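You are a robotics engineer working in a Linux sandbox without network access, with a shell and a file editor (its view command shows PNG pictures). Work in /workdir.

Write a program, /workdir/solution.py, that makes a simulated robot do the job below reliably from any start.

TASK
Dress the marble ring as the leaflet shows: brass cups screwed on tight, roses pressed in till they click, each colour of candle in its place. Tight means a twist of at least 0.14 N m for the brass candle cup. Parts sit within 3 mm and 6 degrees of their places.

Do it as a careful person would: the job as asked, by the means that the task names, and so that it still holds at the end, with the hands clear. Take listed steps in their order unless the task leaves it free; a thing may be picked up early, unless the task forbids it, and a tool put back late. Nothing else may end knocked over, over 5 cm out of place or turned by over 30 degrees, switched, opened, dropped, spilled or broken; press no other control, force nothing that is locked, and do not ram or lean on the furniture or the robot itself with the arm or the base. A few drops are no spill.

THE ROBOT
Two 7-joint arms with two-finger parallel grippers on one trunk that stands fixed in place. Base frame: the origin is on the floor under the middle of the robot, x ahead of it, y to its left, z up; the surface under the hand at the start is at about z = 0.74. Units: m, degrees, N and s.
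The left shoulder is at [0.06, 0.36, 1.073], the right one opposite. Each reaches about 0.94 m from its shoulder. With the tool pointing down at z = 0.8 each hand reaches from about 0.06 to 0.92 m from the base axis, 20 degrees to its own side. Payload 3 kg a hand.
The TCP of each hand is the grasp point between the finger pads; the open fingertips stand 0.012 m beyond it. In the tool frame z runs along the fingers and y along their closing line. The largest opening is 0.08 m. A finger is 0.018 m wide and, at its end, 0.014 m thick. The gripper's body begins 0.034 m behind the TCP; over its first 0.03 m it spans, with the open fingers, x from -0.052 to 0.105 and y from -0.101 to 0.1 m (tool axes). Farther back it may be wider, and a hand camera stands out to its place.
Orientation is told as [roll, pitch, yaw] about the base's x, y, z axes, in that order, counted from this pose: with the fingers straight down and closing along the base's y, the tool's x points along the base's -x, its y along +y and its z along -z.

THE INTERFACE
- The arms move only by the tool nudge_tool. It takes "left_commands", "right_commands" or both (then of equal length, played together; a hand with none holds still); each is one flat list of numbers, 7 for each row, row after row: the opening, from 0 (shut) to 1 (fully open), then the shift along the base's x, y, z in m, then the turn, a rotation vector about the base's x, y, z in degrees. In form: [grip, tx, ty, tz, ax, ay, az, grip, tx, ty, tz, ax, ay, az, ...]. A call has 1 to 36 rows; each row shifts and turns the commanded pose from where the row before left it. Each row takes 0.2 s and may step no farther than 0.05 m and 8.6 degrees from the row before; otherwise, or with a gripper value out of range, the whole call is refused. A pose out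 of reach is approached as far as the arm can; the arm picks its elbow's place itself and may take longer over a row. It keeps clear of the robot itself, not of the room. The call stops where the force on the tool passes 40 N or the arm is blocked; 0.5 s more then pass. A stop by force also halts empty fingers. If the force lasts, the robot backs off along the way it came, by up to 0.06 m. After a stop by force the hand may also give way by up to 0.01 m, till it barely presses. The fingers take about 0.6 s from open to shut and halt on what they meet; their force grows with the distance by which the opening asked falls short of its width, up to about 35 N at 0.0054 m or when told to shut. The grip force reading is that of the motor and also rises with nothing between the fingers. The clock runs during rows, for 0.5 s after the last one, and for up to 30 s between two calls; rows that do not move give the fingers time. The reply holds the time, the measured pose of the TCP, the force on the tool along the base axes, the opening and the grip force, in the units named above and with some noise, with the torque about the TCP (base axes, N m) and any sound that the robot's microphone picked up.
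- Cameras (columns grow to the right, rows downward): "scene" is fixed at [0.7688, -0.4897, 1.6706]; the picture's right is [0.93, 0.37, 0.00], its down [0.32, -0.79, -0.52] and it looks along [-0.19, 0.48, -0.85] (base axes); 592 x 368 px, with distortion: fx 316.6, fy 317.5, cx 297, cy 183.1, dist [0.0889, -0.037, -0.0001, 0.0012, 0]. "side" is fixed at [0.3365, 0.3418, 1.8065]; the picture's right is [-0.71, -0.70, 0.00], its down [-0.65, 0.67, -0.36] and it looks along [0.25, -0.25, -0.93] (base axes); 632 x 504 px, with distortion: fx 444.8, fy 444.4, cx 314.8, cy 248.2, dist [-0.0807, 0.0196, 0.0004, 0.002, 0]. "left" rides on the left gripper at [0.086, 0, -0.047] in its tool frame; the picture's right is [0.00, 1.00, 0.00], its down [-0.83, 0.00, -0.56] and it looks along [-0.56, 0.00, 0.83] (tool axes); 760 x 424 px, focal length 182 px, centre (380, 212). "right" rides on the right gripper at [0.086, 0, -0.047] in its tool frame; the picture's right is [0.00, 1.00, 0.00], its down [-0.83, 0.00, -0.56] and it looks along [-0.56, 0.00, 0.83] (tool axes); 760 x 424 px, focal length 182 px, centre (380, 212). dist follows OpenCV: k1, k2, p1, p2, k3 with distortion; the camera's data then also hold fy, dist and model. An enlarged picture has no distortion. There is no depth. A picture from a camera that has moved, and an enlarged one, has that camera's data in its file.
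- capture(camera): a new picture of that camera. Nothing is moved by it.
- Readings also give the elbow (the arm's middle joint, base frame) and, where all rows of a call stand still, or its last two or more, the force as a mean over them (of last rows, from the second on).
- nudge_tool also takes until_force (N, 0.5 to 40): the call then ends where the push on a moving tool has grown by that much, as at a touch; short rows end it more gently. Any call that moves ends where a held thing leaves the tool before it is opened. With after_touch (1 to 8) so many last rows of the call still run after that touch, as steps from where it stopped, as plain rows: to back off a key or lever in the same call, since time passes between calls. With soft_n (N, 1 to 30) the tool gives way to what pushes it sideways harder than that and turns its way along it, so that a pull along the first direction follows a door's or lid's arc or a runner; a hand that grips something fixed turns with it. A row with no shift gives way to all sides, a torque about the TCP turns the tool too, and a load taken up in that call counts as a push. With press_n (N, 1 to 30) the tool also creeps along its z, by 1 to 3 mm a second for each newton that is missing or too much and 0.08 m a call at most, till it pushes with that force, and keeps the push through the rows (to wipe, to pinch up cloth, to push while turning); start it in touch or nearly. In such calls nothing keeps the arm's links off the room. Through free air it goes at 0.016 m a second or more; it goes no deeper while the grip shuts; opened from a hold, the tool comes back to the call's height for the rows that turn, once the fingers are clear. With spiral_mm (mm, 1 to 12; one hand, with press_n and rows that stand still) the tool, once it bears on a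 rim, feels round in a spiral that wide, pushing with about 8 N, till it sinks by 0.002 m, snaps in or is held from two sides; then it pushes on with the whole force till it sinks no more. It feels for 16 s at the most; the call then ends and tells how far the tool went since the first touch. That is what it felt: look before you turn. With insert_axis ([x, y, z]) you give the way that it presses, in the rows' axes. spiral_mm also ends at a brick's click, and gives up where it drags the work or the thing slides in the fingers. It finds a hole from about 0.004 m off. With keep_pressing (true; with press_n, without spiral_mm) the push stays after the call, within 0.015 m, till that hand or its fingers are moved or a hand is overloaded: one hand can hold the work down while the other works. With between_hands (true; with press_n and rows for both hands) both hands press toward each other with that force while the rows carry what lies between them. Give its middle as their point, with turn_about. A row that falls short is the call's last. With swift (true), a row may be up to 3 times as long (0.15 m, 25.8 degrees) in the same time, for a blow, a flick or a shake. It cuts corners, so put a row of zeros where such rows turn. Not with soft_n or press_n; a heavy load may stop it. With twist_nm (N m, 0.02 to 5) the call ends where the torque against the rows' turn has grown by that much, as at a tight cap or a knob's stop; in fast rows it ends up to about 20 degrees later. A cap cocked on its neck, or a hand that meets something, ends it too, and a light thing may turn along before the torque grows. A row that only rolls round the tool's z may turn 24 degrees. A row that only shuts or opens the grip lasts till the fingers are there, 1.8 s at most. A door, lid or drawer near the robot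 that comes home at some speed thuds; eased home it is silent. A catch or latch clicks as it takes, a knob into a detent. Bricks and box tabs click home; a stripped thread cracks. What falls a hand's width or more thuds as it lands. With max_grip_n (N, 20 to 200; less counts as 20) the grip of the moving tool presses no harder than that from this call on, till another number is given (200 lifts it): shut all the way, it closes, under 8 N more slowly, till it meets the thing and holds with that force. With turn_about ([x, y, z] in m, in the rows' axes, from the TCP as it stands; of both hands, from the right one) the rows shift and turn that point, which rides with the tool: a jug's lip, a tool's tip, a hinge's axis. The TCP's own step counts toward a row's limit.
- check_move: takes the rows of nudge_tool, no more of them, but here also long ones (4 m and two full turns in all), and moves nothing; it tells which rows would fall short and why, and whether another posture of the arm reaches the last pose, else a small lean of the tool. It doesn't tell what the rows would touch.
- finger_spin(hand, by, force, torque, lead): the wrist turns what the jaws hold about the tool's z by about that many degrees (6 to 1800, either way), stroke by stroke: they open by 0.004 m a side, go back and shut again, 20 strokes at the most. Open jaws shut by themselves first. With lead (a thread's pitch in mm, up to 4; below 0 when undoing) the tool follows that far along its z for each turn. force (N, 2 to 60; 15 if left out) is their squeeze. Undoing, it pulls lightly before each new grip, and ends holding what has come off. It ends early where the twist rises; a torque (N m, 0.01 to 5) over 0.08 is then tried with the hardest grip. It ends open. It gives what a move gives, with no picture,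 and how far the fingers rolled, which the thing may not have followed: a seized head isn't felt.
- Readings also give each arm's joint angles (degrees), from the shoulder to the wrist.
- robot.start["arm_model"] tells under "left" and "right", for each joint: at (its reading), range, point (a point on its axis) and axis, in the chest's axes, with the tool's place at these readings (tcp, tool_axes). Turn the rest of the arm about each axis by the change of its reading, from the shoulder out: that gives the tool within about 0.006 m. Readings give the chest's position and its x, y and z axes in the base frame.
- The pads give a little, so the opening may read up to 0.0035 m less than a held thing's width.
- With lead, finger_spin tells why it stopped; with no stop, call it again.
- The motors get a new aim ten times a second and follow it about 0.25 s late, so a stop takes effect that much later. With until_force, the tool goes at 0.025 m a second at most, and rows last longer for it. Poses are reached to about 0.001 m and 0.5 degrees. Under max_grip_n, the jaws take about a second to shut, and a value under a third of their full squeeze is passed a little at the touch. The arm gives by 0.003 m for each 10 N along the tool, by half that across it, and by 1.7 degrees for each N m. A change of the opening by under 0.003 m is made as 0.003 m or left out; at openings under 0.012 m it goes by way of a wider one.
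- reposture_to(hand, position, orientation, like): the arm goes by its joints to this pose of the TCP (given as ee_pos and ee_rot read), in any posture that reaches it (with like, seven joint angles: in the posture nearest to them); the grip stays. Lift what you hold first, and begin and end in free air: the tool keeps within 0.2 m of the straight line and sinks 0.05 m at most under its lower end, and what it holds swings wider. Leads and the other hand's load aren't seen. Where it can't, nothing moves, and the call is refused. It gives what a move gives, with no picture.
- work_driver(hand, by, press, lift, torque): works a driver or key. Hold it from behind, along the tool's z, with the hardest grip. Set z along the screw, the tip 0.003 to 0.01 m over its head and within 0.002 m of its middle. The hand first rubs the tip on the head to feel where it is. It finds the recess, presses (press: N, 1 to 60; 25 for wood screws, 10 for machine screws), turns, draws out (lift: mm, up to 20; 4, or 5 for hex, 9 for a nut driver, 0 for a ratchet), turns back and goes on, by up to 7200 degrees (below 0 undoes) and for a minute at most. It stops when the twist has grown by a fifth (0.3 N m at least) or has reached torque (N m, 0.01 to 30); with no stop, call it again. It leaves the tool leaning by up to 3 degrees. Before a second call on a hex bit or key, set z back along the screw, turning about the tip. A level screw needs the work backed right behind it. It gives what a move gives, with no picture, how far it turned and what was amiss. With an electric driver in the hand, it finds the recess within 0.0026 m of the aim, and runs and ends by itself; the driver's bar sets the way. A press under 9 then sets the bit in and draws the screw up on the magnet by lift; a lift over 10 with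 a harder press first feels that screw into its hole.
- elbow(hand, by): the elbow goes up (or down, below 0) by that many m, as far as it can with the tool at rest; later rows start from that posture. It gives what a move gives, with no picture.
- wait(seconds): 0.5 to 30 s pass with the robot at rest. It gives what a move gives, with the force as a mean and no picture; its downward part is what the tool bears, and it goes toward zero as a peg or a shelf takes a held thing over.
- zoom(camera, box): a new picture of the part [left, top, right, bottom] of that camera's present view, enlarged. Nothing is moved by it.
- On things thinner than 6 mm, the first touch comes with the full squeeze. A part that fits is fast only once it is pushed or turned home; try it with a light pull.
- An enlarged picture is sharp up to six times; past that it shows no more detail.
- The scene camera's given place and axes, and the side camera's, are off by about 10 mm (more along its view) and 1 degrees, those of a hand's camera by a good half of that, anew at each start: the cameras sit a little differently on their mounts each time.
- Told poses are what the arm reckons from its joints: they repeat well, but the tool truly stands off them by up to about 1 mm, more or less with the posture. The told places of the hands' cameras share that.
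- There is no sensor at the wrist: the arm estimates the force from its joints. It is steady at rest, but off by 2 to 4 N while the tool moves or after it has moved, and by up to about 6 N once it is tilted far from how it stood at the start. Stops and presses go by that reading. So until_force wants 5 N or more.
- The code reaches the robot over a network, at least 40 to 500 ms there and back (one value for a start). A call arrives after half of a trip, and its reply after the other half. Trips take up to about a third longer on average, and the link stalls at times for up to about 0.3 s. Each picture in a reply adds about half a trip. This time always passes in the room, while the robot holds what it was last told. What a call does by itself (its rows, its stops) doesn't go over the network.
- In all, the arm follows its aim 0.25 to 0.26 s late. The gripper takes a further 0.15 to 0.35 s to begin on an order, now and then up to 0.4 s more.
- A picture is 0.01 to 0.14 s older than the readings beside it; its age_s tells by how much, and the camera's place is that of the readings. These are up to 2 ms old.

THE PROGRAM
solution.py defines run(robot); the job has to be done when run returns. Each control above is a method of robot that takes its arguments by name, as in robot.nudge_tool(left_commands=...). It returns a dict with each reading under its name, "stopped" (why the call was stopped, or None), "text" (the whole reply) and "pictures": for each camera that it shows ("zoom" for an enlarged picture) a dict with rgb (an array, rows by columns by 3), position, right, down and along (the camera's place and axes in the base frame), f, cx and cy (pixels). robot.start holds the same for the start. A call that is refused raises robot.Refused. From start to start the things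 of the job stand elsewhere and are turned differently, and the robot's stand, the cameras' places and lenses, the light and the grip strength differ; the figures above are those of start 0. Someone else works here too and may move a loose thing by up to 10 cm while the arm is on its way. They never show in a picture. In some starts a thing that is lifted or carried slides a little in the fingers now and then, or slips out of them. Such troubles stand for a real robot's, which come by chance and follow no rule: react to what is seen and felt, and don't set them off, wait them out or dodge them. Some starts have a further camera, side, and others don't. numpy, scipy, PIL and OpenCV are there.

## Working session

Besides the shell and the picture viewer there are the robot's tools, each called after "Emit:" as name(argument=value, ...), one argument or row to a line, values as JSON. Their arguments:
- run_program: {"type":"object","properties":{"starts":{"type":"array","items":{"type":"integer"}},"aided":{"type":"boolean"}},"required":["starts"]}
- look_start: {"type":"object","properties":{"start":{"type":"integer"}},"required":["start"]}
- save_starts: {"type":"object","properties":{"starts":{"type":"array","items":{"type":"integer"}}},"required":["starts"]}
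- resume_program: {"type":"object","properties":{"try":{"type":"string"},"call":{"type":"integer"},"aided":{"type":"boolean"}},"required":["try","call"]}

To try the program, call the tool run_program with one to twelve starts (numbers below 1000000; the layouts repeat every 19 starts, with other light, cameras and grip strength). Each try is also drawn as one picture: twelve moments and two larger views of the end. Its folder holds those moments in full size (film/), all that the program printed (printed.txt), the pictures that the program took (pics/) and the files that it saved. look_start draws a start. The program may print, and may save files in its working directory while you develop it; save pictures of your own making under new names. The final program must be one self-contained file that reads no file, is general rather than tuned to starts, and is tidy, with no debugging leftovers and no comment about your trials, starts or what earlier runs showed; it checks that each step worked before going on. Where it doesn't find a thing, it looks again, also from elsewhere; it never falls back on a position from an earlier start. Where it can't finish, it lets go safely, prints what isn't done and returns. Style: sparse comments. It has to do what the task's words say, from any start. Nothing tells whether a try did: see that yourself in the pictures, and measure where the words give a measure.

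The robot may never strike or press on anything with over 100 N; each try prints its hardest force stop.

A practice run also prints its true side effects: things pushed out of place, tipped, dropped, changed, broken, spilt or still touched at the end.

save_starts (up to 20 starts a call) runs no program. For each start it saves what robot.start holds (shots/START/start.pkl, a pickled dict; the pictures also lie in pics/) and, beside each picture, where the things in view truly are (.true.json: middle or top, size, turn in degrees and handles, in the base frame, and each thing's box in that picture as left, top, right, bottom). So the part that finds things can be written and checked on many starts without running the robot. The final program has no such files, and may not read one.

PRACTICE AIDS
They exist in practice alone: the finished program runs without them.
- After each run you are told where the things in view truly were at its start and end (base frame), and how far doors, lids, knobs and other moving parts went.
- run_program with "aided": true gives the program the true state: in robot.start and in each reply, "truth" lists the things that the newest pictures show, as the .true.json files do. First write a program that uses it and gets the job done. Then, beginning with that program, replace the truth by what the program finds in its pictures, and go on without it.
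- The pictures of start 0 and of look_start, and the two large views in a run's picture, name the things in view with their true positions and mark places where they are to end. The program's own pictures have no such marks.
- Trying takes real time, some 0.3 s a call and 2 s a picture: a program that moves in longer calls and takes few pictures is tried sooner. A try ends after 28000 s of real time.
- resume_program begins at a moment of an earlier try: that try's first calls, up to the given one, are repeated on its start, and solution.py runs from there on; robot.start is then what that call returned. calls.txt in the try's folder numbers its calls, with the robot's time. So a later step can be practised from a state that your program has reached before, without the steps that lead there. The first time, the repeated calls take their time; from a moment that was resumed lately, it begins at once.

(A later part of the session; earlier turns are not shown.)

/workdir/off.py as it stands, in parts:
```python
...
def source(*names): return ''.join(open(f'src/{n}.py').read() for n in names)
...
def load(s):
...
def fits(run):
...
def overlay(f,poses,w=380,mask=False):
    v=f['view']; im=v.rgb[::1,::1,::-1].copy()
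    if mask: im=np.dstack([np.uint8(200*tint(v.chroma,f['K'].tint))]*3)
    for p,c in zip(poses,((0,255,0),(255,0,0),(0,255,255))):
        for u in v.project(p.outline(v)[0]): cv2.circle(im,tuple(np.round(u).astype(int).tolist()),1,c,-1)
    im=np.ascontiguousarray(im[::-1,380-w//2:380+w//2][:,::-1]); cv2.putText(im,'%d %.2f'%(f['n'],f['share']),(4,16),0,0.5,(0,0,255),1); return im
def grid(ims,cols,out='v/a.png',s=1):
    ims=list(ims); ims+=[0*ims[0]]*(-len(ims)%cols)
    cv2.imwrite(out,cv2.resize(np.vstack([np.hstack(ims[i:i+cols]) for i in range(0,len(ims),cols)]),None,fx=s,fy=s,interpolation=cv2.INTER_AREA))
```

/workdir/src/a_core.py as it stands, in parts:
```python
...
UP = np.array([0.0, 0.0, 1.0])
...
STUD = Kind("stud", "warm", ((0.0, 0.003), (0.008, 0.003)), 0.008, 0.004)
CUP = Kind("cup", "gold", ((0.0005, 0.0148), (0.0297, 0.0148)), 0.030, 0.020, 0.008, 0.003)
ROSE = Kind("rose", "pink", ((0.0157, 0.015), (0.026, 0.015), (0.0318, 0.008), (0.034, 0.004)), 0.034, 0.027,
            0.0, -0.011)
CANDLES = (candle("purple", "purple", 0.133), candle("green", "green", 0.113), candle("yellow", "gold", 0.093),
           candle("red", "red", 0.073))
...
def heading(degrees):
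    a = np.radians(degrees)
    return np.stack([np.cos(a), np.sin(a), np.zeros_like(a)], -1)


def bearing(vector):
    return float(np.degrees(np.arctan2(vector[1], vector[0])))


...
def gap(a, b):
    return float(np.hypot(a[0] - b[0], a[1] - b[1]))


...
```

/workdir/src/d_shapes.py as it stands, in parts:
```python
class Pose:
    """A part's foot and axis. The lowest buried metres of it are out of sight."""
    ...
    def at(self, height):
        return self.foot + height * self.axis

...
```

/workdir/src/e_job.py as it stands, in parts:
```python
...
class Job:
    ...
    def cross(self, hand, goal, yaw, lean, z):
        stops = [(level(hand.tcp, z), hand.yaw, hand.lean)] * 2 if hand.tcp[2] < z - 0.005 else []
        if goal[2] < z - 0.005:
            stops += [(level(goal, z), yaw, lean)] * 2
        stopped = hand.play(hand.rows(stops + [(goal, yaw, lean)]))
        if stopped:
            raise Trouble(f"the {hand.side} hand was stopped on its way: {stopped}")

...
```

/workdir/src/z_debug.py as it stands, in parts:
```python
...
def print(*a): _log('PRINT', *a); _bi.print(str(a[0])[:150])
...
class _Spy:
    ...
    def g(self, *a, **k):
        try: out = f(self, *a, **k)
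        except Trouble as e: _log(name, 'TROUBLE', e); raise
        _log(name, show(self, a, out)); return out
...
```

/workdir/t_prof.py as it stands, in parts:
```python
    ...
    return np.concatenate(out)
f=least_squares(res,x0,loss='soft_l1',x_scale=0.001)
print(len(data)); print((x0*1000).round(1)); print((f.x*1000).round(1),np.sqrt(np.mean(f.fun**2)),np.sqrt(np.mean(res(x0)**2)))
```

View /workdir/v/a.png

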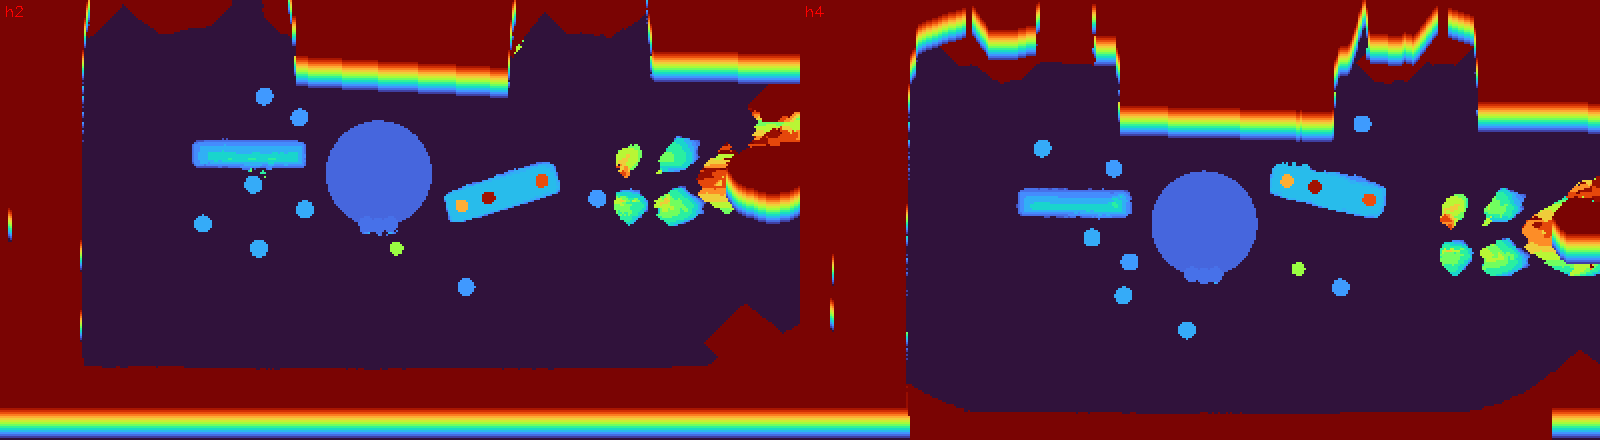

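```bash
cd /workdir; sed -n '120,150p' runs/016_start8/o.txt | cut -c1-330
```

```text
329  872    nudge l {'until_force': 6} [585.1, 117.1, 779.6] [-0.2, -0.2, -9.7] F [2.0, 0.4, -0.3] o 0.0293  stopped in row 10 (left hand): the force on the tool changed by as muc 
329  872 insert (6, [0.2, -9.8, 0.0])
330  875    nudge l {'press_n': 20} [585.6, 117.1, 776.3] [-0.1, -0.5, -9.6] F [-1.9, 0.1, 19.0] o 0.0293   ['heard: snap']
334  879    nudge l {} [585.3, 117.0, 776.3] [0.0, -0.3, -9.6] F [-0.2, 1.0, -2.6] o 0.0433  stopped in row 1 (left hand): the force on the tool passed its limit a ['stops so far: 1, the hardest at 40 N']
335  881    nudge l {} [585.4, 117.1, 833.5] [0.0, -0.4, -9.6] F [1.5, -1.6, -2.2] o 0.0463   ['stops so far: 1, the hardest at 40 N']
336  881 fit rose  q 0.97 moved [0.9, -0.2, 0.0] tilt 0.0 ('err', [1.6, -1.1, -0.2], 0)
336  881 fit ('DONE', 'rose', 6)
337  884    nudge l {} [708.4, 216.4, 857.2] [-0.2, 0.2, 2.6] F [0.9, -0.1, -1.6] o 0.0463   ['stops so far: 1, the hardest at 40 N']
338  884 fit rose  q 0.91 moved [0.5, -0.9, 0.0] tilt 0.0 ('err', [0.8, 0.3, -0.2], 0)
339  885    nudge l {} [709.1, 214.7, 789.3] [0.2, 0.3, 2.6] F [0.5, 1.0, -2.2] o 0.0463   ['stops so far: 1, the hardest at 40 N']
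340  886    nudge l {'until_force': 8} [708.7, 215.4, 766.7] [0.2, 0.3, 2.6] F [1.0, -1.6, -1.5] o 0.0463   ['stops so far: 1, the hardest at 40 N']
341  886 fit rose  q 0.88 moved [0.5, -0.2, 0.0] tilt 0.0 ('err', [1.3, 0.1, -0.2], 0)
342  888    nudge l {} [708.6, 215.5, 767.0] [-0.2, 0.1, 2.6] F [1.6, -1.3, -1.4] o 0.0463   ['stops so far: 1, the hardest at 40 N']
343  889    nudge l {} [709.8, 214.8, 767.0] [0.0, -0.4, 2.1] F [2.5, 0.2, -2.2] o 0.0463   ['stops so far: 1, the hardest at 40 N']
344  889    nudge l {} [708.7, 215.3, 766.7] [-0.2, 0.1, 2.6] F [2.0, 0.1, -1.8] o 0.0463   ['stops so far: 1, the hardest at 40 N']
345  891    nudge l {} [708.8, 215.4, 766.8] [-0.2, 0.1, 2.7] F [2.1, 0.0, -1.7] o 0.0293   ['stops so far: 1, the hardest at 40 N']
346  892    nudge l {} [709.2, 214.9, 781.2] [0.2, 0.3, 2.7] F [1.7, 0.3, -2.3] o 0.0293   ['stops so far: 1, the hardest at 40 N']
346  892 pick ('left', 'rose', [708.0, 216.0, 740.0], 2, 0.0293)
347  896    nudge l {} [579.4, -37.1, 836.2] [-0.2, -0.1, -2.9] F [1.5, 0.4, -0.2] o 0.0293   ['stops so far: 1, the hardest at 40 N']
348  896 aim (2, [0.5, -1.0, 0.0])
349  896 fit rose held q 0.94 moved [-0.5, -0.3, 1.1] tilt 0.5 ('err', [0.7, -0.4, 1.3], 0)
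350  898    nudge l {} [580.8, -38.7, 794.1] [0.2, -0.4, -2.8] F [0.6, 0.2, -0.9] o 0.0293   ['stops so far: 1, the hardest at 40 N']
351  898    nudge l {} [580.7, -38.8, 792.8] [-0.1, 0.0, -2.3] F [1.3, 0.1, -1.7] o 0.0293   ['stops so far: 1, the hardest at 40 N']
352  899    nudge l {} [580.7, -38.7, 793.7] [-0.1, 0.0, -2.3] F [1.3, 0.6, -1.3] o 0.0293   ['stops so far: 1, the hardest at 40 N']
353  902    nudge l {'until_force': 6} [580.7, -39.0, 780.2] [-0.1, 0.1, -2.3] F [1.3, 0.0, -0.3] o 0.0293  stopped in row 10 (left hand): the force on the tool changed by as muc ['stops so far: 1, the hardest at 40 N']
353  902 insert (2, [1.2, -2.5, 0.0])
354  905    nudge l {'press_n': 20} [581.4, -38.5, 776.8] [-0.1, -0.2, -2.2] F [-4.2, 4.6, 19.1] o 0.0293   ['heard: snap', 'stops so far: 1, the hardest at 40 N']
355  906    nudge l {} [581.4, -38.5, 776.8] [0.1, -0.1, -2.2] F [-0.5, 2.2, 10.3] o 0.0293   ['stops so far: 1, the hardest at 40 N']
356  906    nudge l {} [581.4, -38.5, 776.8] [0.2, -0.1, -2.2] F [0.7, 2.1, 6.1] o 0.0293   ['stops so far: 1, the hardest at 40 N']
357  907    nudge l {} [581.4, -38.5, 776.7] [0.1, 0.1, -2.2] F [1.0, -0.1, 4.2] o 0.0293   ['stops so far: 1, the hardest at 40 N']
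358  909    nudge l {} [581.4, -38.4, 776.7] [0.1, 0.1, -2.2] F [1.1, -1.3, -0.5] o 0.0463   ['stops so far: 1, the hardest at 40 N']
```

```bash
cd /workdir; cat > t_held.py <<'E'
exec(open('off.py').read()); exec(source('a_core','b_ring','c_survey','d_shapes'))
K={k.name:k for k in(CUP,ROSE,STUD,*CANDLES)}
for d in sorted(sum([glob.glob(f'runs/{a}_start*') for a in sys.argv[1:]],[])):
    o=[]
    for f in pickle.load(open(d+'/fits.pkl','rb')):
        if len(f['freedoms'])==5 and f['truth']:
            k=K[f['kind']]; g=Pose(k,*f['guess']); e=np.array(f['truth']['centre'])-g.at(k.height/2)
            x=f['freedoms'][0][:3]*1000; y=f['freedoms'][2][:3]/0.0003
            o.append('%s%+.0f%+.0f%+.0f/%d'%(k.name[:2],e@x*1000,e@y*1000,e[2]*1000,f['truth']['tilt']))
    print(d[5:],*o)
E
python t_held.py 015 016; python t_prof.py runs/016_start{0,3,5,6,7,8,9,10}
```

```text
015_start1 cu+1+0+1/0 cu-1-1+0/0 cu+1+0+1/0 cu+2+0+0/1 ro+2-0-3/0 ro+2+0-1/1 ro+2-0+1/1 ro+2-0-0/0 pu+0-1-0/0 gr-2+0-1/0 ye-3+0+0/1 re+1+0+1/1
016_start0 cu+1-0-0/0 cu+1-0+1/0 cu+2-1+1/1 cu+2-0-0/1 ro+2-0+1/0 ro+1+0-1/1 ro+1+1-1/0 ro+2+0+0/0 pu-2-1-0/0 gr-2-0+1/0 ye-2-0+0/0 re+3+0-1/0
016_start10 cu+2-0-1/0 cu+2-0-1/0 cu+2-0-1/0 cu+2+0-0/0 ro+2+1-2/0 ro+3+0+1/0 ro-0-0+1/1 ro+1-1-2/0 pu-1+0-0/0 gr+1-0+1/1 ye-1-1-1/0 re+2-0+0/0 re+2+0+0/1
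016_start2 cu+2-1+1/0 cu+1+0+0/0 cu+2-0+1/0
016_start3 cu+1+1+1/1 cu+3+0-0/0 cu-1+0-1/1 cu+2+1+0/0 ro-0+1-2/0 ro-1+0-1/0 ro-0+0-1/1 ro-0+0+0/0 pu-0+1-1/1 gr-1+0-0/1 ye-0+0+0/1 re+2+1+1/0
016_start4 cu+1+0-0/0 cu+2-0+0/1 cu+2-0-0/1
016_start5 cu+1+0+0/0 cu+0+1+0/0 cu+1+0-1/1 cu+1+1-1/0 ro+1-0-1/0 ro+2+1-0/0 ro+2-0+0/0 ro+0+0-0/1 pu-2+0+0/0 gr-1-0+0/1 ye-3+0-0/0 re+2-0-0/0
016_start6 cu+3+1+0/0 cu+0+0-0/0 cu+2+1-0/0 cu+1+0+0/0 ro+3-1-1/1 ro+2+1+0/1 ro+1+0-0/1 ro+3-0+1/0 pu-1-1-1/0 gr-2-1+0/1 ye-1-0-1/0 re+1-1-1/0
016_start7 cu+2+0-0/0 cu+2-1+1/1 cu+2-0+0/0 cu+1+1+1/0 ro+2-1+0/0 ro+0+1-0/0 ro+1-1-0/1 ro+0-0+1/1 pu-3-1-0/1 gr-0-1+0/1 ye-2-1-0/0 re+1-1-0/0
016_start8 cu+1+1+0/0 cu+1-0+0/0 cu+1+1+1/0 cu+0-0-1/1 ro+2-0+0/0 ro+2+0+1/0 ro+1+0-0/0 ro+2+0+1/0 pu-1+1+0/0 gr-2+0+0/0 ye-2-0+1/0 re+1+1+1/1
016_start9 cu+2+0-1/1 cu+1+0+0/0 cu+1+1+0/0 cu+2+0+1/0 ro+2-0-1/0 ro+2+1-0/1 ro+1+1+0/0 ro+2-0+0/1 pu-1+0-0/1 gr-0+0+0/0 ye+1+0+0/0 re+1+0+1/0
Still running in the background as job /tmp/bash_jobs.1000/a42c6f3fb52a (pid 3461).
```

```bash
cd /workdir; cat /tmp/bash_jobs.1000/a42c6f3fb52a/stdout | tail -5; ps aux | grep t_prof | head -2; free -m; ls -la runs/016_start0/fits.pkl; ls runs/016_start0/pics | wc -l; du -sh runs
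```

```text
016_start5 cu+1+0+0/0 cu+0+1+0/0 cu+1+0-1/1 cu+1+1-1/0 ro+1-0-1/0 ro+2+1-0/0 ro+2-0+0/0 ro+0+0-0/1 pu-2+0+0/0 gr-1-0+0/1 ye-3+0-0/0 re+2-0-0/0
016_start6 cu+3+1+0/0 cu+0+0-0/0 cu+2+1-0/0 cu+1+0+0/0 ro+3-1-1/1 ro+2+1+0/1 ro+1+0-0/1 ro+3-0+1/0 pu-1-1-1/0 gr-2-1+0/1 ye-1-0-1/0 re+1-1-1/0
016_start7 cu+2+0-0/0 cu+2-1+1/1 cu+2-0+0/0 cu+1+1+1/0 ro+2-1+0/0 ro+0+1-0/0 ro+1-1-0/1 ro+0-0+1/1 pu-3-1-0/1 gr-0-1+0/1 ye-2-1-0/0 re+1-1-0/0
016_start8 cu+1+1+0/0 cu+1-0+0/0 cu+1+1+1/0 cu+0-0-1/1 ro+2-0+0/0 ro+2+0+1/0 ro+1+0-0/0 ro+2+0+1/0 pu-1+1+0/0 gr-2+0+0/0 ye-2-0+1/0 re+1+1+1/1
016_start9 cu+2+0-1/1 cu+1+0+0/0 cu+1+1+0/0 cu+2+0+1/0 ro+2-0-1/0 ro+2+1-0/1 ro+1+1+0/0 ro+2-0+0/1 pu-1+0-0/1 gr-0+0+0/0 ye+1+0+0/0 re+1+0+1/0
agent     3690  0.0  0.0   4320  2664 ?        S    16:41   0:00 grep t_prof
               total        used        free      shared  buff/cache   available
Mem:            3984         441        3285          13         490        3543
Swap:              0           0           0
-rw-r--r-- 1 agent agent 72011 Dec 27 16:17 runs/016_start0/fits.pkl
220
1.4G	runs
```

```bash
cd /workdir; kill -- -$(cat /tmp/bash_jobs.1000/a42c6f3fb52a/pid); cat > t_err.py <<'E'
exec(open('off.py').read()); exec(source('a_core','b_ring','c_survey','d_shapes'))
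K={k.name:k for k in(CUP,ROSE,STUD,*CANDLES)}; G={}
for d in sorted(sum([glob.glob(f'runs/{a}_start*') for a in sys.argv[1:]],[])):
    for f in pickle.load(open(d+'/fits.pkl','rb')):
        if f['truth'] and f['share']>0.4:
            k=K[f['kind']]; t=np.array(f['truth']['centre']); e=Pose(k,*f['fit']).at(k.height/2)-t
            if np.linalg.norm(e)>0.01: continue
            a=heading(bearing(t-f['eye'])); el=np.degrees(np.arctan2(f['eye'][2]-t[2],gap(t,f['eye'])))
            key=(k.name if k not in CANDLES[:3] else 'tall',len(f['freedoms']),round(f['search'],3),f['guess'][2]>0)
            G.setdefault(key,[]).append([e@a*1e3,e@np.cross(UP,a)*1e3,e[2]*1e3,el,np.linalg.norm(t-f['eye'])*1e3,f['share']*100,np.degrees(np.arccos(min(1,f['fit'][1][2])))])
for k in sorted(G): x=np.array(G[k]); print(k,len(x),x.mean(0).round(1),x.std(0)[:3].round(1),'qmin',x[:,5].min().round())
E
python t_err.py 015 016; sed -i "s/x_scale=0.001)/x_scale=0.001,max_nfev=7,diff_step=None)/" t_prof.py; timeout 400 python t_prof.py runs/016_start{0,5,7,9}
```

```text
('cup', 2, 0.005, False) 84 [ 1.3 -0.1  0.1 31.2 99.5 94.8  0. ] [0.7 0.5 0.2] qmin 64.0
('cup', 2, 0.006, False) 42 [1.10e+00 1.00e-01 0.00e+00 5.26e+01 1.42e+02 9.87e+01 0.00e+00] [0.6 0.5 0.2] qmin 92.0
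('cup', 2, 0.008, False) 46 [ 9.000e-01 -0.000e+00  1.000e-01  5.890e+01  1.657e+02  9.880e+01
  0.000e+00] [0.5 0.5 0.2] qmin 94.0
('cup', 2, 0.01, False) 37 [8.000e-01 1.000e-01 1.000e-01 6.500e+01 2.011e+02 8.760e+01 0.000e+00] [0.6 0.5 0.2] qmin 77.0
('cup', 2, 0.015, False) 102 [7.000e-01 1.000e-01 1.000e-01 6.480e+01 3.403e+02 8.430e+01 0.000e+00] [0.5 0.6 0.2] qmin 67.0
('cup', 5, 0.008, False) 42 [ 1.1 -0.1  0.2 31.2 99.4 86.3  0.8] [0.6 0.5 0.5] qmin 74.0
('red candle', 2, 0.005, np.False_) 10 [1.700e+00 1.000e-01 6.000e-01 3.440e+01 1.014e+02 8.800e+01 0.000e+00] [0.9 0.4 0.2] qmin 86.0
('red candle', 2, 0.006, False) 9 [  3.7   0.2  -0.4  57.7 156.1  62.6   0. ] [4.1 0.5 0.2] qmin 54.0
('red candle', 2, 0.008, np.False_) 10 [  0.5   0.2   0.6  60.1 170.   75.8   0. ] [1.8 0.3 0.2] qmin 72.0
('red candle', 5, 0.008, False) 10 [ 2.2 -0.  -0.6 34.4 99.6 90.8  0.6] [0.8 0.5 0.4] qmin 86.0
('rose', 2, 0.005, False) 36 [1.400e+00 0.000e+00 1.000e-01 3.320e+01 1.014e+02 9.000e+01 0.000e+00] [0.9 0.6 0.2] qmin 80.0
('rose', 2, 0.006, False) 36 [1.100e+00 0.000e+00 1.000e-01 5.270e+01 1.392e+02 9.300e+01 0.000e+00] [0.8 0.5 0.2] qmin 82.0
('rose', 2, 0.008, False) 36 [6.000e-01 1.000e-01 1.000e-01 5.970e+01 1.687e+02 9.520e+01 0.000e+00] [0.6 0.5 0.2] qmin 86.0
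('rose', 5, 0.008, False) 36 [  0.8  -0.    0.7  33.4 100.7  90.4   2.1] [1.2 0.6 0.7] qmin 80.0
('tall', 2, 0.005, np.True_) 27 [-1.100e+00  1.000e-01  6.000e-01  4.190e+01  1.156e+02  9.230e+01
  0.000e+00] [0.9 0.5 0.2] qmin 87.0
('tall', 2, 0.006, False) 27 [  0.8   0.   -0.4  60.1 175.1  78.8   0. ] [1.2 0.4 0.2] qmin 69.0
('tall', 2, 0.008, np.True_) 27 [-5.000e-01  1.000e-01  6.000e-01  6.290e+01  1.879e+02  8.570e+01
  0.000e+00] [0.9 0.5 0.2] qmin 76.0
('tall', 5, 0.008, False) 27 [ 8.000e-01  1.000e-01 -1.000e-01  4.130e+01  1.157e+02  9.240e+01
  9.000e-01] [1.1 0.5 0.4] qmin 81.0
208
[ 0.5 14.8 29.7 14.8 15.7 15.  26.  15.  31.8  8.  34.   4.  10.5 18.
  8.   3.   0.   0. ]
[ 2.8 14.9 31.7 14.7 17.9 15.2 28.4 14.8 35.5  5.2 35.8 -0.3 10.3 16.4
  6.7  2.8  0.4 -1.4] 1.4173313152744353 1.73667886508877
```

```bash
cd /workdir; cat > t_a.py <<'E'
exec(open('off.py').read()); exec(source('a_core','b_ring','c_survey','d_shapes'))
ims=[]
for f in fits(sys.argv[1]):
    if str(f['n']) in sys.argv[2:] or f['kind'] in sys.argv[2:]:
        K=f['K']; P=[Pose(K,*f['fit'],f['guess'][2])]
        if f['truth'] and not f['truth']['tilt']: P.append(Pose(K,np.array(f['truth']['centre'])-K.height/2*UP,UP,f['guess'][2]))
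        ims.append(overlay(f,P))
grid(ims[:8],4)
E
python t_a.py runs/016_start5 "red candle" "green candle"
```

```text
(no output)
```

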